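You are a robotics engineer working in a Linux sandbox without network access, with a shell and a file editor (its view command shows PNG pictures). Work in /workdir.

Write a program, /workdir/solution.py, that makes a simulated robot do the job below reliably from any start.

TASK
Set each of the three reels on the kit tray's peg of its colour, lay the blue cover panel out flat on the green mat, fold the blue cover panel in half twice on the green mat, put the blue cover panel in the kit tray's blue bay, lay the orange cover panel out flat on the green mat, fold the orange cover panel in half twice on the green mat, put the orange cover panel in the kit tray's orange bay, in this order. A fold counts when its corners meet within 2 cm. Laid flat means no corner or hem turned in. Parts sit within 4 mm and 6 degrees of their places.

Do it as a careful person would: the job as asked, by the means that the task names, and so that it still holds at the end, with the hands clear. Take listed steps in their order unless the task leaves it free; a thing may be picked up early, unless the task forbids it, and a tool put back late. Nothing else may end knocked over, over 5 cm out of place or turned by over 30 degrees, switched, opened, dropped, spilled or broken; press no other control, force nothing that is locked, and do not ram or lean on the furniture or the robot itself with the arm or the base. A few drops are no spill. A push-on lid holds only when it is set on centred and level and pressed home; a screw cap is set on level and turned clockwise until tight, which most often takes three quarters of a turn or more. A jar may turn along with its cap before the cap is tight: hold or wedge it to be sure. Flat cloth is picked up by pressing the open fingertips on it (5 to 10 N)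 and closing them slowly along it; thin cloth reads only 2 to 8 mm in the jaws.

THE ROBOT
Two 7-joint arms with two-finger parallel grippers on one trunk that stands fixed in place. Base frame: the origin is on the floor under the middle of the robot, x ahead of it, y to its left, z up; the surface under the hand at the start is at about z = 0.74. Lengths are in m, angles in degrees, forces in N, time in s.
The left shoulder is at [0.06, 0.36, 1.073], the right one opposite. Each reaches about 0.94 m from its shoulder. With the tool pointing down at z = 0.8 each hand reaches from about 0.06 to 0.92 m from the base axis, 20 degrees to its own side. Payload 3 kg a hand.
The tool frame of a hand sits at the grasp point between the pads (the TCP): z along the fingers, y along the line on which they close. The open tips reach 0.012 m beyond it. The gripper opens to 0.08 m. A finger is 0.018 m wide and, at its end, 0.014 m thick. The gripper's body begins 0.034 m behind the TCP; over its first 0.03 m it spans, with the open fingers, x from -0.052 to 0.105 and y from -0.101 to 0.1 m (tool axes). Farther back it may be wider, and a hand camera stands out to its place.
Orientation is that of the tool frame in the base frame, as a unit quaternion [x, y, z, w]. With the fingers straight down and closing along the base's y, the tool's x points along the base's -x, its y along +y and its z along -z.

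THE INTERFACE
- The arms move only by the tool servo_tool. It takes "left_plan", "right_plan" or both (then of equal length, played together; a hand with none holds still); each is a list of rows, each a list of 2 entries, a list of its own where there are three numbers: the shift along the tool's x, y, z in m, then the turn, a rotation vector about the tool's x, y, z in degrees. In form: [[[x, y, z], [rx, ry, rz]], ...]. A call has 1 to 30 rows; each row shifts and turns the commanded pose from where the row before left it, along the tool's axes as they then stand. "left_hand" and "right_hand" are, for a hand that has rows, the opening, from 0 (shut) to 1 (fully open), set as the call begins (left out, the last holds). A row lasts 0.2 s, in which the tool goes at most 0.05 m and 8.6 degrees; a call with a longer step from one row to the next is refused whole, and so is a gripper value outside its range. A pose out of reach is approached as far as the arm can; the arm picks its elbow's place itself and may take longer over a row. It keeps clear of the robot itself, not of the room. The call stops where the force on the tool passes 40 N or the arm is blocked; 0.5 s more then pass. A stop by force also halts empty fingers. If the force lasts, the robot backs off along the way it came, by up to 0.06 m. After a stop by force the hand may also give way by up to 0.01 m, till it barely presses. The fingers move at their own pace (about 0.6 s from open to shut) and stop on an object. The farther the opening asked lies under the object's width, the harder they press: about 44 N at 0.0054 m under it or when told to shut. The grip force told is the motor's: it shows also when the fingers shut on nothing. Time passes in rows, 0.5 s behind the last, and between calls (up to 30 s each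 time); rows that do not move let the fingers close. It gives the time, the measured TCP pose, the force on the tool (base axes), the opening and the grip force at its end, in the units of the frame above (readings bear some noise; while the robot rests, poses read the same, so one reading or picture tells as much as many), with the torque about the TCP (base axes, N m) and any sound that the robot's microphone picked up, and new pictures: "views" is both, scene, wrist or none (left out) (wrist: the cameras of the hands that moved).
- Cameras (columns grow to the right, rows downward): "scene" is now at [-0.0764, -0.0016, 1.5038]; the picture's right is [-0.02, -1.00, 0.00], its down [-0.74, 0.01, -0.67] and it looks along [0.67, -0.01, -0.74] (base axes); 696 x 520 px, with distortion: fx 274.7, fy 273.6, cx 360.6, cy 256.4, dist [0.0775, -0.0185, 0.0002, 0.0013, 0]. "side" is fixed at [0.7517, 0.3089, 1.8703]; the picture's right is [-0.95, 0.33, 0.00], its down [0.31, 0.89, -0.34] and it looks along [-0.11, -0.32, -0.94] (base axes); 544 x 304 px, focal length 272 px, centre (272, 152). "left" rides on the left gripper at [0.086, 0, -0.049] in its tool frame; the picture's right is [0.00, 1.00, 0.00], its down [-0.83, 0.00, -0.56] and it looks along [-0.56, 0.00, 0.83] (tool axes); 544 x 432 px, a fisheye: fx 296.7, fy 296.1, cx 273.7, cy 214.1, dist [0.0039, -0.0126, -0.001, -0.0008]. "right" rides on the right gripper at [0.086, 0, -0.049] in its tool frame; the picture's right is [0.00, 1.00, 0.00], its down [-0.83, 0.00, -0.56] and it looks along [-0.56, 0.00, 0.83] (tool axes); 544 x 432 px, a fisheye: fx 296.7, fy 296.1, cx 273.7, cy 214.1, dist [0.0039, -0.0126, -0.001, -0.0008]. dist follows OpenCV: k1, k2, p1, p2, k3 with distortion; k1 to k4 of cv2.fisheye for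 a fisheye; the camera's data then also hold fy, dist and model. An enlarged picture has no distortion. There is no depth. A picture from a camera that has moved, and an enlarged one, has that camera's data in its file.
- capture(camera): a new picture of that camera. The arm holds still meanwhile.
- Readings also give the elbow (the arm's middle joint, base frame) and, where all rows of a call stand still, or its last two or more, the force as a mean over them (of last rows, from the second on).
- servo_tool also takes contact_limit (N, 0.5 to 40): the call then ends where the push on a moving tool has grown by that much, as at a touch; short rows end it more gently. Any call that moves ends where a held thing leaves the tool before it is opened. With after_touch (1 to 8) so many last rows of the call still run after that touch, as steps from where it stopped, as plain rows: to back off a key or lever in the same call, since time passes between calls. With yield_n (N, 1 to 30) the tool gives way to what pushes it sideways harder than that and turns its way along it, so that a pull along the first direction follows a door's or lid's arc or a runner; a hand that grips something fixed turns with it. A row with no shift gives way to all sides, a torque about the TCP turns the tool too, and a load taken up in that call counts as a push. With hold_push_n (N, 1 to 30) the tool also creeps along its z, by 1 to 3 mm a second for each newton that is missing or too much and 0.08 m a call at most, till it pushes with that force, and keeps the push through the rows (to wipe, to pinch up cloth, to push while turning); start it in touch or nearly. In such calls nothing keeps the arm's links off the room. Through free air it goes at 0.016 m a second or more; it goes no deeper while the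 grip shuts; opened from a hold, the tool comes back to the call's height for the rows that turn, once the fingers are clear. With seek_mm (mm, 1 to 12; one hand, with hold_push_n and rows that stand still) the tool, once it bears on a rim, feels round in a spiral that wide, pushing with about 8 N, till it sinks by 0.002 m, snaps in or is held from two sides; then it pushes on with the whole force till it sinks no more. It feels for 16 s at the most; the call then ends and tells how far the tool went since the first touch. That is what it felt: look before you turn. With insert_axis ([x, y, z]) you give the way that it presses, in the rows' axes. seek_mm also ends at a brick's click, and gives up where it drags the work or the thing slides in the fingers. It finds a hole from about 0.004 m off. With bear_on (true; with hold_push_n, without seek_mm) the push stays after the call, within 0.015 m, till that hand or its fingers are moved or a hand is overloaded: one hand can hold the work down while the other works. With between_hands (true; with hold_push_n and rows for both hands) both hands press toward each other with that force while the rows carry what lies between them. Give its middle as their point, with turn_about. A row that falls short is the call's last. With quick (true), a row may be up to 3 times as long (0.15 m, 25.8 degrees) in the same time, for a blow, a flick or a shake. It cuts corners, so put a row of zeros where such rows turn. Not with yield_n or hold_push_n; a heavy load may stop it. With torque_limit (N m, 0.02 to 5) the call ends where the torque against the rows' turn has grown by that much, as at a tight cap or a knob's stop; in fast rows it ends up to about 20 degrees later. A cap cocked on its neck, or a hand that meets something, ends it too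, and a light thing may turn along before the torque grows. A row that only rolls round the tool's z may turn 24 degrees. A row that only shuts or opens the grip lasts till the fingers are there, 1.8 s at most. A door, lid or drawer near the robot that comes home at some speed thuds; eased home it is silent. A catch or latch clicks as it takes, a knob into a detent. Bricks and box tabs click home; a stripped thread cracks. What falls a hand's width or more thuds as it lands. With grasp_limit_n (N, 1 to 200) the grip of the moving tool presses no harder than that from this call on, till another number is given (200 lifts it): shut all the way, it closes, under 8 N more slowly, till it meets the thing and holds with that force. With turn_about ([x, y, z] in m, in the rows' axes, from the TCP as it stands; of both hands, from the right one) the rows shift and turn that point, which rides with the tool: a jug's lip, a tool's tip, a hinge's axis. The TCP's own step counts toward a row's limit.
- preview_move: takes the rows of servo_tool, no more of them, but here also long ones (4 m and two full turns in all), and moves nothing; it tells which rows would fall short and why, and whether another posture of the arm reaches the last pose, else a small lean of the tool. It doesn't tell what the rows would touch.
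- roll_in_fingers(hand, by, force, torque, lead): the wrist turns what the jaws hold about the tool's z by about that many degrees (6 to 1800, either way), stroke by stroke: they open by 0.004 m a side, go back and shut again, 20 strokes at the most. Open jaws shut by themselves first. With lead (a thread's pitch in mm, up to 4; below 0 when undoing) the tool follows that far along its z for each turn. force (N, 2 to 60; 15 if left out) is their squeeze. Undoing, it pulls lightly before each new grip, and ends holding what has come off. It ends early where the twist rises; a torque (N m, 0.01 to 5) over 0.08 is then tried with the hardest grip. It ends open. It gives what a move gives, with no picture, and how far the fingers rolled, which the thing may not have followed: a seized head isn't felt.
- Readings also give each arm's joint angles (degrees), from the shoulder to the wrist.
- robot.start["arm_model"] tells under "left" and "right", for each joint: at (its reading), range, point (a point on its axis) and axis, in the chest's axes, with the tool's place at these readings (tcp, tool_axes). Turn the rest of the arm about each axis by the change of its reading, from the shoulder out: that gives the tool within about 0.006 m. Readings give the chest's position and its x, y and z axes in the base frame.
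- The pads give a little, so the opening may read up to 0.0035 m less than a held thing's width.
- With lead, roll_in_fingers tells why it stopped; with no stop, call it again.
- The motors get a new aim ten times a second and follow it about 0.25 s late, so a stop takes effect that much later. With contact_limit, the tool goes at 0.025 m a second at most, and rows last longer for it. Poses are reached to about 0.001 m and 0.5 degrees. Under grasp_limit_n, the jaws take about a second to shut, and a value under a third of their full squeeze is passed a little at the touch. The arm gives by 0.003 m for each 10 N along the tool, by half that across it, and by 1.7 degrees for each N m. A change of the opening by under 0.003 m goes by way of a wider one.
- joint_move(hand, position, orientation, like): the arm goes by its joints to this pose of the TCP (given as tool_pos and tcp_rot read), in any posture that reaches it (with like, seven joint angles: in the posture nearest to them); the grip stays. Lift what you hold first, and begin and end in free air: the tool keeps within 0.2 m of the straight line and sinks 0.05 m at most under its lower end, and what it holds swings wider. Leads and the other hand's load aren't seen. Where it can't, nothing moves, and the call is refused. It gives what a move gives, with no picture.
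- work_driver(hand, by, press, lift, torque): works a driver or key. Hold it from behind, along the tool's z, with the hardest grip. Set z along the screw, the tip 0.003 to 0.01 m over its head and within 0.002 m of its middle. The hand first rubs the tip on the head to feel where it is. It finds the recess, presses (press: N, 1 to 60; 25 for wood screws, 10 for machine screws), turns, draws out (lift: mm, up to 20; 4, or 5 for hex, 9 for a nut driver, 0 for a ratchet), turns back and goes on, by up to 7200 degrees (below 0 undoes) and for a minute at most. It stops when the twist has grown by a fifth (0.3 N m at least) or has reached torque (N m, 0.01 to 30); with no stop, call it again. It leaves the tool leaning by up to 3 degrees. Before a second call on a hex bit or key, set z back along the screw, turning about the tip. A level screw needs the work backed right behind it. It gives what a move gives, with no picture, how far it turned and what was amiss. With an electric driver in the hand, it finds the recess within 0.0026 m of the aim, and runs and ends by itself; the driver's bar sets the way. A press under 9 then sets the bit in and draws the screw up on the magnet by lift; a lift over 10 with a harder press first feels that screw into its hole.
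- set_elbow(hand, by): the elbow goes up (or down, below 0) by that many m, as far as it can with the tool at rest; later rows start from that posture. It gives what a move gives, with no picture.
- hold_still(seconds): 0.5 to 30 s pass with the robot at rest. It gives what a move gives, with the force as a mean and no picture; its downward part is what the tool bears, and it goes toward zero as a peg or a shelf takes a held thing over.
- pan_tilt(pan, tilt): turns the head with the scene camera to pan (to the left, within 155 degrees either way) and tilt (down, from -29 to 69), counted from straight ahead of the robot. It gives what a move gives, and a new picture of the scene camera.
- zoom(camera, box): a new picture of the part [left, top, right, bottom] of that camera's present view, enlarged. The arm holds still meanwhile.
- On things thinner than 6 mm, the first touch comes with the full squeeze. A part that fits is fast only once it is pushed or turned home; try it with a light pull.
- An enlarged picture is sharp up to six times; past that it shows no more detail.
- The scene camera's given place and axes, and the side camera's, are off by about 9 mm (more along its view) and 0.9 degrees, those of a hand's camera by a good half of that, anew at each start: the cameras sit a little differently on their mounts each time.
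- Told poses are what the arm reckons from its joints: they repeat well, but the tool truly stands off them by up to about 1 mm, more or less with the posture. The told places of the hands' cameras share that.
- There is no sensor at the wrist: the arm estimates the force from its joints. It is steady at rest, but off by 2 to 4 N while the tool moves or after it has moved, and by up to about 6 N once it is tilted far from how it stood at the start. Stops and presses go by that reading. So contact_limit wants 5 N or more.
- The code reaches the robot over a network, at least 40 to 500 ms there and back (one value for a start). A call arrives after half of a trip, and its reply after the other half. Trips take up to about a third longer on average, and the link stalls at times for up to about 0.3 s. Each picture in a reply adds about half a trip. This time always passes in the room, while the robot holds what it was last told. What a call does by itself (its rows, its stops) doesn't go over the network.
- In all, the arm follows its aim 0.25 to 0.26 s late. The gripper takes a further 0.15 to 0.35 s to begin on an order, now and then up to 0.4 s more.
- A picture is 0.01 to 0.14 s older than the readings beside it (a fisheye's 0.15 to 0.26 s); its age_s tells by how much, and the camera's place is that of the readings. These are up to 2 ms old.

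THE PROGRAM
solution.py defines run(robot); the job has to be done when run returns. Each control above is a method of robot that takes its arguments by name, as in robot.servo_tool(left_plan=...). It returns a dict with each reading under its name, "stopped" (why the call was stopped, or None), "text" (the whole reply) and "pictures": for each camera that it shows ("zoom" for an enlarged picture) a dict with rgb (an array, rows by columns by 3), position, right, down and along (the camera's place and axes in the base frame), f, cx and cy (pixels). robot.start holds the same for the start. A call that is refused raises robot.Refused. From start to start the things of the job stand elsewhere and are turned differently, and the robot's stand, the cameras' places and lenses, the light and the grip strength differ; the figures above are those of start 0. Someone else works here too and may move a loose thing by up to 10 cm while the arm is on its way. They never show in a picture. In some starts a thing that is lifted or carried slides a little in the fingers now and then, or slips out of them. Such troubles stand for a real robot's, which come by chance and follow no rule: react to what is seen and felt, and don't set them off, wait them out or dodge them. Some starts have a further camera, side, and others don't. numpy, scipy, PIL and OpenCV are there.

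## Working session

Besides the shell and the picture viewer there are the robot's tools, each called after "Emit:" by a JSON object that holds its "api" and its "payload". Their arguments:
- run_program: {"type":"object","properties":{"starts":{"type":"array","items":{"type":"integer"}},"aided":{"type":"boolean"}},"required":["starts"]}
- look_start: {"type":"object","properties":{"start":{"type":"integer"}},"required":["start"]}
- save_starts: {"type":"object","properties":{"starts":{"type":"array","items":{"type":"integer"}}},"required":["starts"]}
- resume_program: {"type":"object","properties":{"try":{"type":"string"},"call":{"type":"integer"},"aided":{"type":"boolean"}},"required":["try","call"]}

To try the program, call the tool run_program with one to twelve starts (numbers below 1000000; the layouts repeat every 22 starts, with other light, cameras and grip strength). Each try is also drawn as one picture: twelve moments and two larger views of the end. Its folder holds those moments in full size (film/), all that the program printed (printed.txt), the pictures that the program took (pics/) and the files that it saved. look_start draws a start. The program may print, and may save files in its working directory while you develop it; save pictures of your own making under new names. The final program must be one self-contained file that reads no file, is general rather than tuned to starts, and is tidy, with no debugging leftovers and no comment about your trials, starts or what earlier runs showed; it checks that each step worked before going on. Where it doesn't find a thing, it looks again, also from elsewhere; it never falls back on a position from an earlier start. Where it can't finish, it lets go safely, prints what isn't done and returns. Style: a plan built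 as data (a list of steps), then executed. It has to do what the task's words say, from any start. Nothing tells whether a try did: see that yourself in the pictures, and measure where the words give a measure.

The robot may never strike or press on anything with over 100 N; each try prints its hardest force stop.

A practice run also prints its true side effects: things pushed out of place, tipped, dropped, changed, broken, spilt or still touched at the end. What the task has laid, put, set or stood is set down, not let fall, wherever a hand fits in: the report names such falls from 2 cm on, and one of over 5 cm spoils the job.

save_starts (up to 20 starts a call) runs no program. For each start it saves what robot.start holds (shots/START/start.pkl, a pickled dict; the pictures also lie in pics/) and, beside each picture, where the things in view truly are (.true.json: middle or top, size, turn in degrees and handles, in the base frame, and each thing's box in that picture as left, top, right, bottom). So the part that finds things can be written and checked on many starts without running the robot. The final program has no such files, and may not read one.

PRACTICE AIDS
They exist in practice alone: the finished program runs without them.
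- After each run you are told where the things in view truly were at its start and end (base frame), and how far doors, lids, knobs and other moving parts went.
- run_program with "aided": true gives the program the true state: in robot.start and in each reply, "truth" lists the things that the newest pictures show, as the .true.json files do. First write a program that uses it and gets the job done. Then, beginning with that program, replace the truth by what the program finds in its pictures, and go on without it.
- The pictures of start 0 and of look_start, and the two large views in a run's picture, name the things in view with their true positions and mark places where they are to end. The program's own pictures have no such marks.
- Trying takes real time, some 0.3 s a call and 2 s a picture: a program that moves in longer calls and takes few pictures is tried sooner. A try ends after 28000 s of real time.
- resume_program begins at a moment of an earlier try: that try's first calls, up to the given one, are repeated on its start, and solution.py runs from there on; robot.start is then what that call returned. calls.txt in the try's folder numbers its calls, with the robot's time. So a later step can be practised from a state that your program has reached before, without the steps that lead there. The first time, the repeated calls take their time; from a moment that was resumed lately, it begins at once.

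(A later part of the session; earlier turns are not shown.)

```bash
cd /workdir; cat src/b_eyes.py src/c_find.py src/d_bench.py
```

```text
class View:
    """A picture and the geometry of its camera, whose mounting error (shift, turn) is taken out."""

    def __init__(self, picture, error):
        self.picture = picture
        self.told = np.array([picture['right'], picture['down'], picture['along']], float)
        self.place = picture['position'] + error[:3] @ self.told
        self.axes = Rotation.from_rotvec(error[3:]).as_matrix() @ self.told

    def pixels(self, points):
        """Column and row of each point; far outside the picture for those that the lens cannot see."""
        p = self.picture
        x, y, z = np.moveaxis((points - self.place) @ self.axes.T, -1, 0)
        aside = np.hypot(x, y) + 1e-12
        angle = np.arctan2(aside, z)
        k = p.get('dist', np.zeros(5))
        if p.get('model') == 'fisheye':
            gain = angle * np.polyval([*k[3::-1], 1], angle ** 2)
        else:
            slope = np.tan(np.minimum(angle, 1.1))
            gain = slope * np.polyval([k[1], k[0], 1], slope ** 2)
        spots = np.stack([p['cx'] + p['f'] * gain * x / aside, p['cy'] + p.get('fy', p['f']) * gain * y / aside], -1)
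        return np.where(angle[..., None] < 1.05, spots, -1e4)

    def colours(self, points):
        spots = self.pixels(points).astype(np.float32)
        return cv2.remap(self.picture['rgb'], spots[..., 0], spots[..., 1], cv2.INTER_LINEAR).astype(np.float32)

    def onto(self, points, z):
        """Where the lines of sight through these points meet the level z."""
        rays = np.asarray(points) - self.place
        return self.place[:2] + rays[..., :2] * (z - self.place[2]) / rays[..., 2:]


class Chart:
    """A level rectangle of the room as a view shows it, straightened: columns along x, rows along y."""

    def __init__(self, view, low, high, z, grain):
        self.low, self.grain = np.asarray(low, float), grain
        xs, ys = (np.arange(a, b, grain) for a, b in zip(low, high))
        self.xy = np.stack(np.meshgrid(xs, ys), -1)
        self.rgb = view.colours(at_height(self.xy, z))
        self.bright = self.rgb.mean(-1)

    def disc(self, across):
        return cv2.getStructuringElement(cv2.MORPH_ELLIPSE, (2 * round(across / self.grain / 2) + 1,) * 2)

    def mask(self, colour):
        return tinted(self.rgb, colour).astype(np.uint8)

    def opened(self, mask, across):
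        """Without whatever is narrower than that."""
        return cv2.morphologyEx(mask, cv2.MORPH_OPEN, self.disc(across))

    def closed(self, mask, across):
        return cv2.morphologyEx(mask, cv2.MORPH_CLOSE, self.disc(across))

    def outlines(self, mask):
        """The rims of the mask's patches, the largest first."""
        rims = cv2.findContours(mask, cv2.RETR_EXTERNAL, cv2.CHAIN_APPROX_NONE)[0]
        return [self.low + self.grain * rim[:, 0] for rim in sorted(rims, key=cv2.contourArea, reverse=True)]


def tinted(rgb, colour):
    """Which pixels have that colour, in any light."""
    total = rgb.sum(-1)
    if colour == 'black':
        return (total > 0) & (rgb.max(-1) < 75) & (np.ptp(rgb, axis=-1) < 18)
    channel, least = {'orange': (0, 0.22), 'green': (1, 0.065), 'blue': (2, 0.13)}[colour]
    return 1.5 * rgb[..., channel] - 0.5 * total > least * (total + 30)


def find_mat(view, low, high):
    """The mat's middle, from its near, far and right edges; a panel may hide the left one."""
    chart = Chart(view, low, high, MAT_Z, 0.002)
    green = chart.xy[chart.opened(chart.closed(chart.mask('green'), 0.004), 0.008) > 0]
    if len(green) < 2000:
        raise Trouble('the green mat is not to be seen')
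    green = green[np.all(np.abs(green - np.median(green, 0)) < 2 * MAT_HALF, 1)]
    return np.array([(green[:, 0].min() + green[:, 0].max()) / 2, green[:, 1].min() + MAT_HALF[1]])


def grid_marks(view, near):
    """Points on the mat's printed lines: where each seems to be, across which axis its line lies, and how far out."""
    middle = find_mat(view, near - MAT_HALF - 0.06, near + MAT_HALF + 0.06)
    chart = Chart(view, middle - MAT_HALF - 0.01, middle + MAT_HALF + 0.01, MAT_Z, 0.001)
    bare = cv2.erode(chart.closed(chart.mask('green'), 0.005), chart.disc(0.010)) > 0
    marks = []
    for axis in (0, 1):
        blur = lambda wide: cv2.GaussianBlur(chart.bright, (0, 0), sigmaX=(wide, 4)[axis], sigmaY=(4, wide)[axis])
        ridge = (blur(1.0) + 5) / (blur(2.5) + 5) - 1
        before, after = np.roll(ridge, 1, 1 - axis), np.roll(ridge, -1, 1 - axis)
        crest = bare & (ridge > 0.003 + 4 * np.median(np.abs(ridge[bare]))) & (ridge > before) & (ridge >= after)
        crest &= np.indices(ridge.shape)[axis] % 8 == 0
        xy = chart.xy[crest]
        xy[:, axis] += chart.grain * (after - before)[crest] / (2 * (2 * ridge - before - after)[crest])
        lines = middle[axis] + MAT_LINES[axis]
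        nearest = np.abs(xy[:, axis, None] - lines).argmin(1)
        marks += [(*p, axis, MAT_LINES[axis][i]) for p, i in zip(xy, nearest) if abs(p[axis] - lines[i]) < 0.014]
    return np.reshape(marks, (-1, 4))


def calibrate(sightings, mat):
    """The mat's middle and each camera's mounting error, from (camera, picture, grid marks) of several views."""
    cameras = sorted({camera for camera, _, _ in sightings})
    spread = np.tile([0.006] * 3 + [0.012] * 3, len(cameras))

    def misfit(guess):
        errors = dict(zip(cameras, guess[2:].reshape(-1, 6)))
        parts = [guess[2:] / spread * 0.5]
        for camera, picture, marks in sightings:
            view = View(picture, errors[camera])
            rays = (at_height(marks[:, :2], MAT_Z) - picture['position']) @ view.told.T @ view.axes
            off = view.onto(view.place + rays, MAT_Z) - guess[:2]
            parts.append((np.where(marks[:, 2], off[:, 1], off[:, 0]) - marks[:, 3]) / 0.001)
        return np.concatenate(parts)

    guess = np.concatenate([mat, np.zeros_like(spread)])
    for loss in ('soft_l1', 'cauchy'):
        fit = least_squares(misfit, guess, loss=loss, f_scale=0.7, x_scale=0.01)
        guess = fit.x
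    if min(len(marks) for _, _, marks in sightings) < 40 or np.median(np.abs(fit.fun)) > 0.8:
        raise Trouble("the cameras do not agree on the mat's grid")
    return guess[:2], dict(zip(cameras, guess[2:].reshape(-1, 6)))


class Eyes:
    """Takes pictures with the head camera and the hand cameras."""

    def __init__(self, arms):
        self.arms = arms
        self.errors = {camera: np.zeros(6) for camera in ('scene', *HANDS)}
        self.wide = arms.state['pictures']['scene']

    def camera(self, name):
        return View(self.arms.call('capture', camera=name)['pictures'][name], self.errors[name])

    def head(self, low, high):
        """An enlarged picture of that rectangle of the table."""
        spots = View(self.wide, self.errors['scene']).pixels(at_height(np.where(SQUARE > 0, high, low), MAT_Z))
        last = np.array(self.wide['rgb'].shape[1::-1]) - 1
        box = np.clip([spots.min(0) - 4, spots.max(0) + 4], 0, last)
        return View(self.arms.call('zoom', camera='scene', box=box.astype(int).ravel().tolist())['pictures']['zoom'],
                    self.errors['scene'])

    def above(self, hand, xy, height, yaw, pitch=25.0):
        """A picture from straight above a place."""
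        q = pose(xy, MAT_Z + height, yaw, pitch)
        q[:3] -= attitude(q).apply(CAMERA)
        self.arms.alone(hand, q, jaws=0.08)
        return self.camera(hand)

    def calibrate(self, rise):
        """Finds the mat and, on its printed grid, how each camera really sits. Gives the mat's middle."""
        self.arms.park()
        mat = find_mat(self.camera('scene'), (0.2, -0.6), (1.0, 0.6))
        views = [('scene', self.head(mat - 0.22, mat + 0.22))]
        for hand, yaw, back in (('left', -90, 0.04), ('right', 180, 0.05), ('right', 0, 0.05)):
            self.arms.alone(hand, pose(mat - back * towards(yaw), 0.95 + rise, yaw), jaws=0.08)
            views.append((hand, self.camera(hand)))
        sightings = [(camera, view.picture, grid_marks(View(view.picture, np.zeros(6)), mat)) for camera, view in views]
        mat, self.errors = calibrate(sightings, mat)
        return mat


class Tray:
    """The tray's pose. Its x runs along the pegs, its y from the blue bay to the orange one."""

    def __init__(self, middle, yaw):
        self.middle, self.yaw = np.asarray(middle, float), yaw

    def place(self, points):
        return self.middle + turned(points, self.yaw)

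    def local(self, xy):
        return turned(np.asarray(xy) - self.middle, -self.yaw)

    def peg(self, colour):
        return self.place((PEG_AT[colour], 0))

    def corners(self):
        return self.place(TRAY_HALF * SQUARE)

    def walls(self):
        corners = self.corners()
        return np.concatenate([np.linspace(a, b, 20, endpoint=False) for a, b in zip(corners, np.roll(corners, 1, 0))])

    def apart(self, other):
        return np.linalg.norm(self.corners() - other.corners(), axis=1).max()

    def gap(self, xy):
        """How far outside the tray's walls a point is."""
        return (np.abs(self.local(xy)) - TRAY_HALF).max(-1)


def bay_marks(view, low, high, rise, grain):
    """The thin blue and orange lines that a view shows, as masks of a chart of the bays' floor."""
    chart = Chart(view, low, high, BAY_Z + rise, grain)
    masks = {colour: chart.mask(colour) for colour in BAY_AT}
    return chart, {colour: mask & ~cv2.dilate(chart.opened(mask, 0.016), chart.disc(0.008)) for colour, mask in masks.items()}


def search_tray(view, low, high):
    """A rough pose: where the two coloured frames on the bays' floor match best."""
    chart, masks = bay_marks(view, low, high, 0, 0.002)
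    masks = {colour: cv2.resize(mask.astype(np.float32), None, fx=1 / 3, fy=1 / 3, interpolation=cv2.INTER_AREA)
             for colour, mask in masks.items()}
    best = (-1, None)
    for yaw in range(0, 360, 3):
        match = 0
        for colour, mask in masks.items():
            frame = np.zeros((81, 81), np.float32)
            corners = turned(BAY_MARK_HALF * SQUARE + (0, BAY_AT[colour]), yaw) / 0.006 + 40
            cv2.polylines(frame, [np.int32(np.round(corners))], True, 1)
            match = match + np.sqrt(np.abs(cv2.filter2D(mask, -1, cv2.blur(frame, (2, 2)), borderType=cv2.BORDER_CONSTANT)))
        _, most, _, spot = cv2.minMaxLoc(match)
        if most > best[0]:
            best = most, Tray(chart.low + 0.006 * np.array(spot), yaw)
    return best[1]


def fit_tray(view, near, rise):
    """The exact pose close to a rough one, or None if the frames are not there."""
    chart, masks = bay_marks(view, near.middle - 0.24, near.middle + 0.24, rise, 0.001)
    xy = np.concatenate([chart.xy[mask > 0][::5] for mask in masks.values()])
    bays = np.concatenate([np.tile((0, BAY_AT[colour]), (len(chart.xy[mask > 0][::5]), 1)) for colour, mask in masks.items()])
    beyond = lambda guess: np.abs(Tray(guess[:2], guess[2]).local(xy) - bays) - BAY_MARK_HALF
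    guess = np.array([*near.middle, near.yaw])
    for band in (0.02, 0.008, 0.005):
        close = np.abs(beyond(guess).max(1)) < band
        sides = beyond(guess)[close].argmax(1)
        if min(np.sum(sides == 0), np.sum(sides == 1)) < 120:
            return None
        guess = least_squares(lambda g: beyond(g)[close].max(1), guess, loss='soft_l1', f_scale=0.003, x_scale=[1, 1, 400]).x
    off = np.abs(beyond(guess).max(1))
    return Tray(guess[:2], guess[2]) if np.sum(off < 0.005) > 0.85 * np.sum(off < 0.015) else None


def reel_shows(view, colour, xy, foot):
    """Whether an upright reel's white top and, unless seen from right above, its coloured side are at that place."""
    radius, height = REELS[colour]
    top = view.colours(at_height(xy + ring(0.66 * radius, 24)[None], foot + height))
    white = top.min(-1)
    if white.min() < 0.55 * np.percentile(top.max(-1), 75) or white.min() < 45:
        return False
    sight = view.place - (*xy, foot + height)
    if np.hypot(*sight[:2]) < 0.55 * sight[2]:
        return True
    facing = xy + np.array([0.92 * radius * towards(heading(sight) + a) for a in (-25, 0, 25)])
    side = view.colours(np.stack([at_height(facing, foot + share * height) for share in (0.3, 0.45, 0.6)]))
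    return tinted(side, colour).mean() > 0.65


def find_reel(view, colour, low, high, foot, others=()):
    """The middle of an upright reel, by the dark bore in its white top, or None. Those at the other places do not count."""
    chart = Chart(view, np.asarray(low) - 0.02, np.asarray(high) + 0.02, foot + REELS[colour][1], 0.001)
    white = cv2.GaussianBlur(chart.rgb.min(-1), (0, 0), 1.5)
    around = np.min([np.roll(white, np.int32(np.round(step)), (0, 1)) for step in ring(11)], 0)
    depth = ((around - white) / (around + 20))[20:-20, 20:-20]
    peaks = np.argwhere((depth > 0.2) & (depth == cv2.dilate(depth, chart.disc(0.02))))
    for row, column in sorted(peaks + 20, key=lambda p: -depth[p[0] - 20, p[1] - 20]):
        patch = np.s_[row - 9:row + 10, column - 9:column + 10]
        dark = np.clip(0.7 * around[row, column] + 0.3 * white[row, column] - white[patch], 0, None) * chart.disc(0.018)
        xy = np.average(chart.xy[patch].reshape(-1, 2), 0, np.minimum(dark, 0.5 * dark.max()).ravel())
        if reel_shows(view, colour, xy, foot) and all(length(xy - other) > 0.03 for other in others):
            return xy
    return None


def find_lying(view, colour, low, high, tray):
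    """The middle and the axis of a reel on its side, by its thread, or None. Exact only when seen from above."""
    radius, height = REELS[colour]
    chart = Chart(view, low, high, MAT_Z + radius, 0.001)
    for rim in chart.outlines(chart.opened(chart.closed(chart.mask(colour), 0.003), 0.012)):
        xy, size, yaw = cv2.minAreaRect(np.float32(rim))
        if 0.016 < min(size) and max(size) < 0.085 and length(xy - tray.peg(colour)) > 0.03:
            return np.array(xy), yaw + 90 * ((size[0] > size[1]) != (height > 2 * radius))
    return None


class Sheet:
    """The outline of a panel, flat or folded, taken as a four-cornered thing turned about as hinted."""

    def __init__(self, rim, hint=0.0):
        self.rim = rim
        self.area = cv2.contourArea(np.float32(rim))
        yaw = wrap(cv2.minAreaRect(np.float32(rim))[2], hint, 90)
        self.corners = rim[np.argmax(turned(rim, -yaw) @ SQUARE.T, 0)]
        self.middle = self.corners.mean(0)
        self.yaw = heading(self.corners[[1, 2]].sum(0) - self.corners[[0, 3]].sum(0))
        self.size = np.ptp(self.local(rim), axis=0)

    def by_three_corners(self):
        """Does without the near left corner, which the robot's shoulder may hide from the head camera."""
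        self.middle, self.yaw = self.corners[[0, 2]].mean(0), heading(self.corners[1] - self.corners[0])
        return self

    def local(self, xy):
        return turned(np.asarray(xy) - self.middle, -self.yaw)

    def inside(self, xy):
        """How far within the outline a point is."""
        return cv2.pointPolygonTest(np.float32(self.rim), tuple(map(float, xy)), True)

    def edge(self, start, direction):
        """Where a line from a point within leaves the outline."""
        local = turned(self.rim - start, -direction)
        return start + local[np.abs(local[:, 1]) < 0.004, 0].max() * towards(direction)

    def is_flat(self):
        """Spread to its full size, with all four corners out."""
        diagonals = np.linalg.norm(self.corners[:2] - self.corners[2:], axis=1)
        return (self.area > 0.965 * PANEL.prod() and diagonals.sum() > 2 * length(PANEL) - 0.014
                and self.size.prod() < 1.2 * PANEL.prod())


def find_sheet(view, colour, low, high, hint=0.0, z=MAT_Z + LAYER):
    """The largest patch of that colour, or None if it is too small to be a panel."""
    chart = Chart(view, low, high, z, 0.001)
    mask = chart.closed(chart.mask(colour), 0.004)
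    rims = chart.outlines(mask & cv2.dilate(chart.opened(mask, 0.014), chart.disc(0.010)))
    return Sheet(rims[0], hint) if rims and cv2.contourArea(np.float32(rims[0])) > 0.008 else None


class Bench:
    """The robot at the table, and what it knows of the things there."""

    def __init__(self, robot):
        self.arms = Arms(robot)
        self.eyes = Eyes(self.arms)
        self.mat = self.table = self.wall = self.handy = self.tray = self.tray_home = None
        self.reels = {}  # colour: where it stands on the table
        self.mounted, self.stowed = set(), set()
        self.tray_lag = 0.0  # by how many degrees the tray stays behind a turning hand
        self.cloth = None  # the outline of the panel in work, as last seen
        self.picked = {}  # hand: the pose in which it took what it holds
        self.looks = 0

    def find_mat(self):
        if self.looks:
            self.eyes.wide = self.arms.call('pan_tilt', pan=8 * (-1) ** self.looks, tilt=48)['pictures']['scene']
        self.looks += 1
        self.mat = self.eyes.calibrate(rise=0.03 * (self.looks - 1))
        self.table = self.mat + TABLE_FROM_MAT
        self.wall = at_height(np.linspace(self.table[0], (self.table[1, 0], self.table[0, 1]), 24) - (0, 0.015), 0.9)
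        self.handy = np.clip(-0.02, self.mat[1] - 0.10, self.mat[1] + 0.10)  # the y on the mat where both arms work best
        self.arms.middle = self.mat[1]

    def on_mat(self, xy):
        """How far within the mat's edge a point is."""
        return (MAT_HALF - np.abs(np.asarray(xy)[..., :2] - self.mat)).min(-1)

    def floor(self, xy):
        if self.tray.gap(xy[:2]) < 0:
            return BAY_Z + self.rise(self.tray)
        return MAT_Z if self.on_mat(xy) > 0 else TABLE_Z

    def rise(self, tray):
        """By how much the mat lifts the tray."""
        return (MAT_Z - TABLE_Z) * min(1.0, 3 * np.mean(self.on_mat(tray.walls()) > 0))

    def overview(self):
        """Looks over the whole table and finds the tray."""
        self.arms.park()
        view = self.eyes.head(*self.table)
        if not (self.track_tray(view, 0.3) if self.tray else None):
            self.tray = search_tray(view, *self.table)
            if not self.track_tray(view, 0.3):
                raise Trouble('the tray is not to be seen')
        self.tray_home = self.tray_home or self.tray
        return view

    def track_tray(self, view, within=0.04):
        """Renews the tray's pose: by its two thread reels once they are on, as panels will hide the frames."""
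        rise, tray = self.rise(self.tray), None
        if {'blue', 'orange'} <= self.mounted:
            blue, orange = (find_reel(view, colour, self.tray.peg(colour) - within, self.tray.peg(colour) + within, STRIP_Z + rise)
                            for colour in ('blue', 'orange'))
            if blue is not None and orange is not None and abs(length(orange - blue) - 2 * PEG_AT['orange']) < 0.008:
                tray = Tray((blue + orange) / 2, heading(orange - blue))
        tray = tray or fit_tray(view, self.tray, rise)
        self.tray = tray or self.tray
        return tray is not None

    def obstacles(self, without=None, tray=None):
        """The highest points of what stands on the table, and the room's wall at its right end."""
        tray = tray or self.tray
        points = [at_height(tray.walls(), STRIP_Z + 0.002), self.wall]
        for colour, (radius, height) in REELS.items():
            points.append(at_height(tray.peg(colour) + ring(radius if colour in self.mounted else 0.004), PEG_Z + 0.008))
            if colour in self.reels and colour != without:
                points.append(at_height(self.reels[colour] + ring(radius), MAT_Z + height))
        return np.concatenate(points)

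    def let_go(self, hands, jaws=0.08, z=0.86):
        self.arms.wait(hands, 1, jaws=jaws)
        self.picked = {hand: q for hand, q in self.picked.items() if hand not in hands}
        self.arms.lift(hands, z)

    def recover(self):
        """After trouble: sets down what is still held where it was taken, and clears the hands."""
        held = {hand: q for hand, q in self.picked.items() if self.arms.width(hand) > 0.0008}
        if held:
            heights = {hand: max(self.arms.at(hand)[2] - q[2], 0.006) for hand, q in held.items()}
            self.arms.glide({hand: [raised(q, heights[hand]), raised(q, 0.012)] for hand, q in held.items()}, step=0.025)
            self.arms.glide({hand: [raised(q, 0.001)] for hand, q in held.items()}, contact_limit=6)
        for hand in HANDS:
            if hand in self.picked or self.arms.at(hand)[2] < 0.85:
                self.let_go([hand], jaws=self.arms.width(hand) + 0.02)
```

```bash
cd /workdir; cat src/e_reels.py src/f_tray.py
```

```text
def spot_reels(bench):
    """Looks the table over for the reels that are not on their pegs yet."""
    view = bench.overview()
    bench.reels = {}
    for colour in REELS.keys() - bench.mounted:
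        xy = find_reel(view, colour, *bench.table, TABLE_Z + 0.001)
        if xy is not None:
            bench.reels[colour] = xy
    return view


def grip_depth(colour):
    return 0.16 * REELS[colour][1]


def grasp_reel(bench, hand, colour, grip):
    arms = bench.arms
    if arms.feel(hand, grip):
        raise Trouble(f'the hand met something on its way to the {colour} reel')
    arms.wait([hand], 3, jaws=0, grasp_limit_n=200)
    if abs(arms.width(hand) - 2 * REELS[colour][0]) > 0.005:
        raise Trouble(f'the jaws missed the {colour} reel')
    bench.picked[hand] = arms.at(hand)
    return arms.at(hand)


def take_reel(bench, hand, colour, grip):
    """Hovers, finds the reel anew with the hand's camera and shuts the jaws round its top."""
    arms, back = bench.arms, -attitude(grip).apply((0, 0, 1))[:2]
    arms.alone(hand, raised(grip, 0.105, 0.08 * back), jaws=0.08)
    xy = find_reel(bench.eyes.camera(hand), colour, grip[:2] - 0.025, grip[:2] + 0.025, bench.floor(grip))
    if xy is None:
        raise Trouble(f'the {colour} reel is no longer where it was')
    grip = pose(xy, *grip[2:])
    arms.go(hand, raised(grip, 0.032, 0.02 * back))
    return grasp_reel(bench, hand, colour, grip)


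def free_spot(bench, view, colour, now, fits):
    """A place for a reel, clear of everything else, near where it is now and within the right hand's easy reach."""
    chart = Chart(view, *bench.table, MAT_Z, 0.01)
    cloth = cv2.dilate(chart.opened(chart.mask('blue') | chart.mask('orange'), 0.08), chart.disc(0.10))
    things = bench.obstacles(without=colour)[:, :2]
    spots = chart.xy[6:-6, 6:-6][cloth[6:-6, 6:-6] == 0]
    for xy in sorted(spots, key=lambda xy: length(xy - now) + 10 * max(0, reach('right', xy) - REACH + 0.02)):
        if (reach('right', xy) > 0.4 and abs(bench.on_mat(xy)) > 0.032 and bench.tray.gap(xy) > 0
                and np.linalg.norm(things - xy, axis=1).min() > 0.07 and fits(xy)):
            return xy
    raise Trouble('there is no free place on the table')


def fetch_reel(bench, view, colour):
    """Brings a far reel nearer, with the fingers stretched out toward it."""
    arms, xy, height = bench.arms, bench.reels[colour], REELS[colour][1]
    hand = 'right' if reach('right', xy) < max(0.86, reach('left', xy)) else 'left'
    out = heading(xy - SHOULDER[hand])
    pitch = float(np.interp(reach(hand, xy), [REACH, 0.83, 0.87, 0.90], [10, 25, 38, 50]))
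    things = bench.obstacles(without=colour)
    grip = max((pose(xy, bench.floor(xy) + height - 0.011, out + 180 + aside, pitch) for aside in (0, -12, 12, -24, 24)),
               key=lambda q: min(clearance(q, things), 0.012) - (twist(hand, q) > 150))
    spot = free_spot(bench, view, colour, xy, lambda to: reach(hand, to) < max(REACH, reach(hand, xy) - 0.01)
                     and reach('right', to) < reach('right', xy) - 0.02 and clearance(pose(to, *grip[2:]), things) > 0.008)
    grip = take_reel(bench, hand, colour, grip)
    down = pose(spot, grip[2] + bench.floor(spot) - bench.floor(grip), *grip[3:])
    direct = all(np.linalg.norm(things[:, :2] - q[:2], axis=1).min() > 0.06 and clearance(raised(q, 0.012), things) > 0.01
                 for q in np.linspace(grip, down, 12))
    over = 0.015 if direct else 0.09
    arms.go(hand, raised(grip, over, -0.015 * towards(out)), raised(down, over), raised(down, 0.012), step=0.03)
    arms.feel(hand, raised(down, -0.001))
    bench.let_go([hand])
    bench.reels[colour] = spot


def stand_reel(bench, view, colour, xy):
    """Takes a reel that lies on its side, tips it up by tilting the hand, and stands it on a free place."""
    arms, (radius, height), things = bench.arms, REELS[colour], bench.obstacles()
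    hand = 'right' if reach('right', xy) < max(REACH, reach('left', xy)) else 'left'
    over = SHOULDER[hand] + unit(xy - SHOULDER[hand]) * min(reach(hand, xy), REACH)
    seen = find_lying(bench.eyes.above(hand, over, 0.21, easy_yaw(hand, xy) + 135 * (reach(hand, xy) > 0.6) * -SIDE[hand]),
                      colour, xy - 0.08, xy + 0.08, bench.tray)
    if seen is None:
        raise Trouble(f'the {colour} reel is no longer where it lay')
    xy, axis = seen
    grip = max((pose(xy - 0.008 * towards(yaw), bench.floor(xy) + radius + up, yaw, pitch)
                for yaw in (axis, axis + 180) for pitch in (-20, -10) for up in (0.002, 0.008)),
               key=lambda q: min(clearance(q, things), 0.004) - 1e-4 * q[4] - 0.1 * q[2] - (twist(hand, q) > 155)
               - max(0, reach(hand, wrist(q)) - REACH))
    upright = lambda to: pose(to, bench.floor(to) + height / 2 + 0.009, heading(to - SHOULDER[hand]) + 180, 54)
    down = upright(free_spot(bench, view, colour, xy, lambda to: 0.55 < reach(hand, to) < 0.8 and clearance(upright(to), things) > 0.015))
    arms.go(hand, pose(grip, 0.88, *grip[3:]), raised(grip, 0.045))
    grip = grasp_reel(bench, hand, colour, grip)
    arms.go(hand, pose(grip, 0.88, *grip[3:]), pose(down, 0.88, down[3]), pose(down, 0.88, *down[3:]), raised(down, 0.02), step=0.03)
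    arms.feel(hand, down)
    bench.let_go([hand], z=0.9)


def mount_reel(bench, colour):
    """Takes an upright reel from above and lowers it over its peg."""
    arms, xy, height = bench.arms, bench.reels[colour], REELS[colour][1]
    below = height - grip_depth(colour)
    yaw = wrap(bench.tray.yaw, easy_yaw('right', bench.tray.middle), 180)
    things = bench.obstacles(without=colour)
    grip = max((pose(xy, bench.floor(xy) + below, easy_yaw('right', xy) + turn) for turn in range(-135, 136, 15)),
               key=lambda q: min(clearance(q, things), 0.02) - 1e-5 * abs(q[3] - yaw))
    grip = take_reel(bench, 'right', colour, grip)
    above = lambda gap: pose(bench.tray.peg(colour), PEG_Z + below + gap, yaw)
    arms.go('right', pose(grip, PEG_Z + below + 0.035, grip[3]), above(0.06), step=0.035)
    if not bench.track_tray(bench.eyes.camera('right')):
        raise Trouble('the tray is no longer where it was')
    arms.go('right', above(0.018))
    seated = above(STRIP_Z - PEG_Z - 0.004)
    for spiral in (6, 10, None):
        arms.feel('right', pose(arms.at('right'), *seated[2:]))
        if arms.at('right')[2] < seated[2] + 0.024:
            break
        if not spiral:
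            arms.go('right', above(0.04))
            raise Trouble(f'the {colour} reel does not go over its peg')
        arms.wait(['right'], 3, hold_push_n=8, seek_mm=spiral)
    bench.let_go(['right'], z=0.90)
    view = bench.eyes.camera('right')
    bench.track_tray(view)
    if not reel_shows(view, colour, bench.tray.peg(colour), STRIP_Z + bench.rise(bench.tray)):
        raise Trouble(f'the {colour} reel does not sit on its peg')
    bench.mounted.add(colour)
    del bench.reels[colour]


def search_reel(bench, colour):
    """Looks for the last loose reel with a hand's camera, behind the tray's walls first. Gives where it lies, unless it stands."""
    places = [bench.tray.place((0, y)) for y in (0.09, -0.09)] + [bench.mat + (x, y) for x in (-0.05, 0.25) for y in (-0.35, 0, 0.35)]
    for xy in places:
        hand = min(HANDS, key=lambda hand: reach(hand, xy))
        over = SHOULDER[hand] + unit(xy - SHOULDER[hand]) * np.clip(reach(hand, xy), 0.45, 0.7)
        view = bench.eyes.above(hand, over, 0.30, heading(over - SHOULDER[hand]) - 90 * SIDE[hand])
        low, high = np.clip([xy - 0.22, xy + 0.22], *bench.table)
        standing = find_reel(view, colour, low, high, MAT_Z, [bench.tray.peg(other) for other in bench.mounted])
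        if standing is not None:
            bench.reels[colour] = standing
            return None
        lying = find_lying(view, colour, low, high, bench.tray)
        if lying:
            return lying
    raise Trouble(f'the {colour} reel is not to be seen')


def set_reel(bench):
    """Sets the nearest of the loose reels on its peg. One that has fallen over is stood up first."""
    view = spot_reels(bench)
    for colour in sorted(REELS.keys() - bench.mounted - bench.reels.keys()):
        lying = find_lying(view, colour, *bench.table, bench.tray) or not bench.reels and search_reel(bench, colour)
        if lying:
            stand_reel(bench, view, colour, lying[0])
            view = spot_reels(bench)
    if not bench.reels:
        raise Trouble('no reel stands on the table')
    colour = min(bench.reels, key=lambda c: reach('right', bench.reels[c]))
    while reach('right', bench.reels[colour]) > REACH:
        fetch_reel(bench, view, colour)
    mount_reel(bench, colour)


class Hold:
    """A hand at an edge of the cloth, steered by the tip of the finger that comes from outside."""

    def __init__(self, edge, inward, yaw, pitch, floor=MAT_Z):
        self.edge, self.inward, self.yaw, self.pitch, self.floor = edge, inward, yaw, pitch, floor

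    def pose(self, along, up, lean=0.0, jaws=0.0, aside=0.0):
        side = np.sign(towards(self.yaw + 90) @ towards(self.inward))
        z = self.floor + up + tip_height(self.pitch) - TIP * math.cos(math.radians(self.pitch))
        q = pose(self.edge + turned((along, aside), self.inward), z, self.yaw, self.pitch, -side * lean)
        q[:3] += attitude(q).apply((0, side * jaws / 2, -TIP))
        return q


def side_by_side(middle, inward, floor=MAT_Z):
    """Both hands' holds along one edge."""
    return {hand: Hold(middle + SIDE[hand] * SPAN / 2 * towards(inward + 90), inward, inward - 90 * SIDE[hand], SPLAY, floor)
            for hand in HANDS}


def bay_holds(bench, tray, colour):
    """The holds for laying a folded panel into its bay, counted from the outer wall."""
    side = np.sign(BAY_AT[colour])
    return side_by_side(tray.place((0, side * (TRAY_HALF[1] - 0.003))), wrap(tray.yaw - 90 * side), BAY_Z + bench.rise(tray))


def bay_in_reach(bench, tray, colour, margin):
    """Whether the bay faces the robot, both hands reach it, and they have room at the folded panel."""
    holds, things = bay_holds(bench, tray, colour), bench.obstacles(tray=tray)
    crease = np.array([bench.table[0, 0] + 0.125, bench.handy])
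    return (abs(holds['left'].inward) < 28 - 400 * margin
            and all(0.29 + margin < reach(hand, wrist(hold.pose(along, 0))) < REACH + 0.02 - margin
                    for hand, hold in holds.items() for along in (0.03, 0.175))
            and clearance(side_by_side(crease, 0)['right'].pose(0.04, 0), things) > margin)


def mat_is_free(bench, tray, margin):
    """Whether the tray leaves room for an open panel, and for the right hand at the ends of both folds."""
    things, far = bench.obstacles(tray=tray), bench.table[0, 0] + 0.25
    poses = [pose((far, bench.handy - 0.085), 0.765, 180, -8), pose(bench.mat + (0.11, -0.02), 0.757, 180, -8),
             side_by_side(np.array([far, bench.handy]), 0)['right'].pose(0, 0.010, -18),
             side_by_side(np.array([bench.table[0, 0], bench.handy]), 0, TABLE_Z)['right'].pose(-0.02, -0.019, 22, 0.08)]
    return ((np.abs(tray.walls() - bench.mat - PANEL_AT) - PANEL / 2).max(1).min() > 0.012 + margin
            and min(clearance(q, things) for q in poses) > margin)


def tray_stroke(bench, goal, turn, share, spot, out):
    """The tray's poses on its way to the goal, held at that spot of a wall, and how hard that way is.
    It keeps off the room's wall even if it lags, and its low side should neither climb the mat's rim nor twist the grip."""
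    start, stages = bench.tray, [bench.tray]
    for s in np.linspace(0, share, 13)[1:]:
        tray = Tray(start.middle + s * (goal.middle - start.middle), start.yaw + s * turn)
        lagging = [tray.place(spot) + turned(TRAY_HALF * SQUARE - spot, tray.yaw - lag * np.clip(s * turn / 4, -22, 22)) for lag in (0, 0.5, 1)]
        tray.middle[1] += max(0, bench.table[0, 1] + 0.004 - np.min(lagging, (0, 1))[1])
        stages.append(tray)
    low = (TRAY_HALF * SQUARE)[np.argsort(SQUARE @ towards(out))[:2]]
    on_mat = np.array([bench.on_mat(tray.place(np.linspace(*low, 9))).max() > 0 for tray in stages])
    torque = np.mean([turned(stages[-1].place(foot) - stages[-1].place(spot), 90)
                      @ unit(stages[-1].place(foot) - stages[-2].place(foot) + 1e-9) for foot in (*low, -spot)])
    return stages, 4 * np.sum(on_mat[1:] & ~on_mat[:-1]) + 3 * abs(torque) + 5 * (1 - share) + abs(turn) / 400


def best_stroke(bench, goal):
    """By which wall to take the tray, and its poses on the way to the goal, or part of the way if the hand cannot follow."""
    least, options = wrap(goal.yaw - bench.tray.yaw), []
    walls = [((0, np.sign(y) * (TRAY_HALF[1] - 0.0015)), 90 * np.sign(y)) for colour, y in BAY_AT.items() if colour not in bench.stowed]
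    walls += [((side * (TRAY_HALF[0] - 0.0015), y), 90 - 90 * side) for side in (1, -1) for y in (-0.165, -0.115, 0.115, 0.165)]
    turns = {least, wrap(least, -125 * np.sign(least)) if abs(least) > 120 else least}
    for share, turn, (spot, out) in itertools.product((1, 0.5), turns, walls):
        stages, cost = tray_stroke(bench, goal, turn, share, np.array(spot), out)
        options += [(cost, stages, spot, out, half) for half in (90, -90)]
    for _, stages, spot, out, half in sorted(options, key=lambda option: option[0]):
        lead = np.clip(2 * (stages[-1].yaw - stages[0].yaw), -bench.tray_lag, bench.tray_lag) * np.minimum(1, np.arange(13) / 4)
        poses = [pose(tray.place(spot), STRIP_Z - 0.003, tray.yaw + out + half + ahead) for tray, ahead in zip(stages, lead)]
        if all(0.3 < reach('right', q) < REACH and twist('right', q) < 148 for q in poses) and all(
                clearance(q, things[things[:, 2] > 0.78]) > 0.008 for q, things in zip(poses, (bench.obstacles(tray=tray) for tray in stages))):
            return poses, spot, out, half
    raise Trouble('there is no way to move the tray')


def shift_tray(bench, goal):
    """Takes the tray by a wall, lifts that side a little and draws the tray toward the goal."""
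    arms = bench.arms
    poses, spot, out, half = best_stroke(bench, goal)
    arms.alone('right', raised(poses[0], 0.16), jaws=0.02)
    bench.track_tray(bench.eyes.camera('right'))
    grip, outside = pose(bench.tray.place(spot), poses[0][2], bench.tray.yaw + out + half), 0.004 * towards(bench.tray.yaw + out)
    arms.go('right', raised(grip, 0.025, outside))
    if arms.feel('right', raised(grip, 0, outside)):
        raise Trouble("the hand met something at the tray's wall")
    arms.go('right', grip, rest=2, jaws=0, grasp_limit_n=200)
    if not 0.0008 < arms.width('right') < 0.007:
        raise Trouble("the jaws missed the tray's wall")
    arms.glide({'right': [raised(q, 0.007) for q in [grip] + poses[1:]]}, step=0.02, turn=5)
    end = arms.at('right')
    arms.glide({'right': [pose(end, grip[2], end[3])]}, step=0.005)
    bench.let_go(['right'], jaws=arms.width('right') + 0.009)
    yaw = end[3] - out - half
    bench.tray = Tray(end[:2] - turned(spot, yaw), yaw)
    bench.overview()
    bench.tray_lag = min(18.0, abs(wrap(yaw - bench.tray.yaw)))


def place_tray(bench, colour, suits):
    """Unless it suits as it stands, moves the tray to the nearest place that does, best one that suits the whole panel's work."""
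    bench.overview()
    facing = 90 * np.sign(BAY_AT[colour])
    for _ in range(6):
        if suits(bench.tray, 0.004):
            return
        turns = (*range(-16, 17, 8), np.clip(wrap(bench.tray.yaw - facing), -19, 19))
        places = [Tray(bench.mat + (x, y), facing + turn) for x, y, turn in
                  itertools.product(np.arange(-0.02, 0.21, 0.02), np.arange(-0.44, -0.15, 0.01), turns)]
        places = sorted((tray for tray in places if np.all(tray.corners() > np.maximum(bench.table[0] + (-0.04, 0.004), (0.26, -1)))),
                        key=bench.tray.apart)
        ideal = (tray for tray in places if bay_in_reach(bench, tray, colour, 0.018) and mat_is_free(bench, tray, 0.018) and suits(tray, 0.018))
        goal = next(itertools.chain(ideal, (tray for tray in places if suits(tray, 0.018))), None)
        if goal is None:
            break
        shift_tray(bench, goal)
    raise Trouble('the tray does not stand where it is needed')


def clear_mat(bench, colour):
    """Moves the tray out of the panel's way, with that panel's bay toward the robot."""
    place_tray(bench, colour, lambda tray, margin: abs(bay_holds(bench, tray, colour)['left'].inward) < 24 and mat_is_free(bench, tray, margin))


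def draw_tray_near(bench, colour):
    place_tray(bench, colour, lambda tray, margin: bay_in_reach(bench, tray, colour, margin)
               and tray.gap(bench.cloth.rim).min() > 0.01 + margin)


def return_tray(bench):
    bench.overview()
    for _ in range(4):
        if bench.tray.apart(bench.tray_home) > 0.03:
            shift_tray(bench, bench.tray_home)
    if bench.tray.apart(bench.tray_home) > 0.045:
        raise Trouble('the tray is not back in its place')
```

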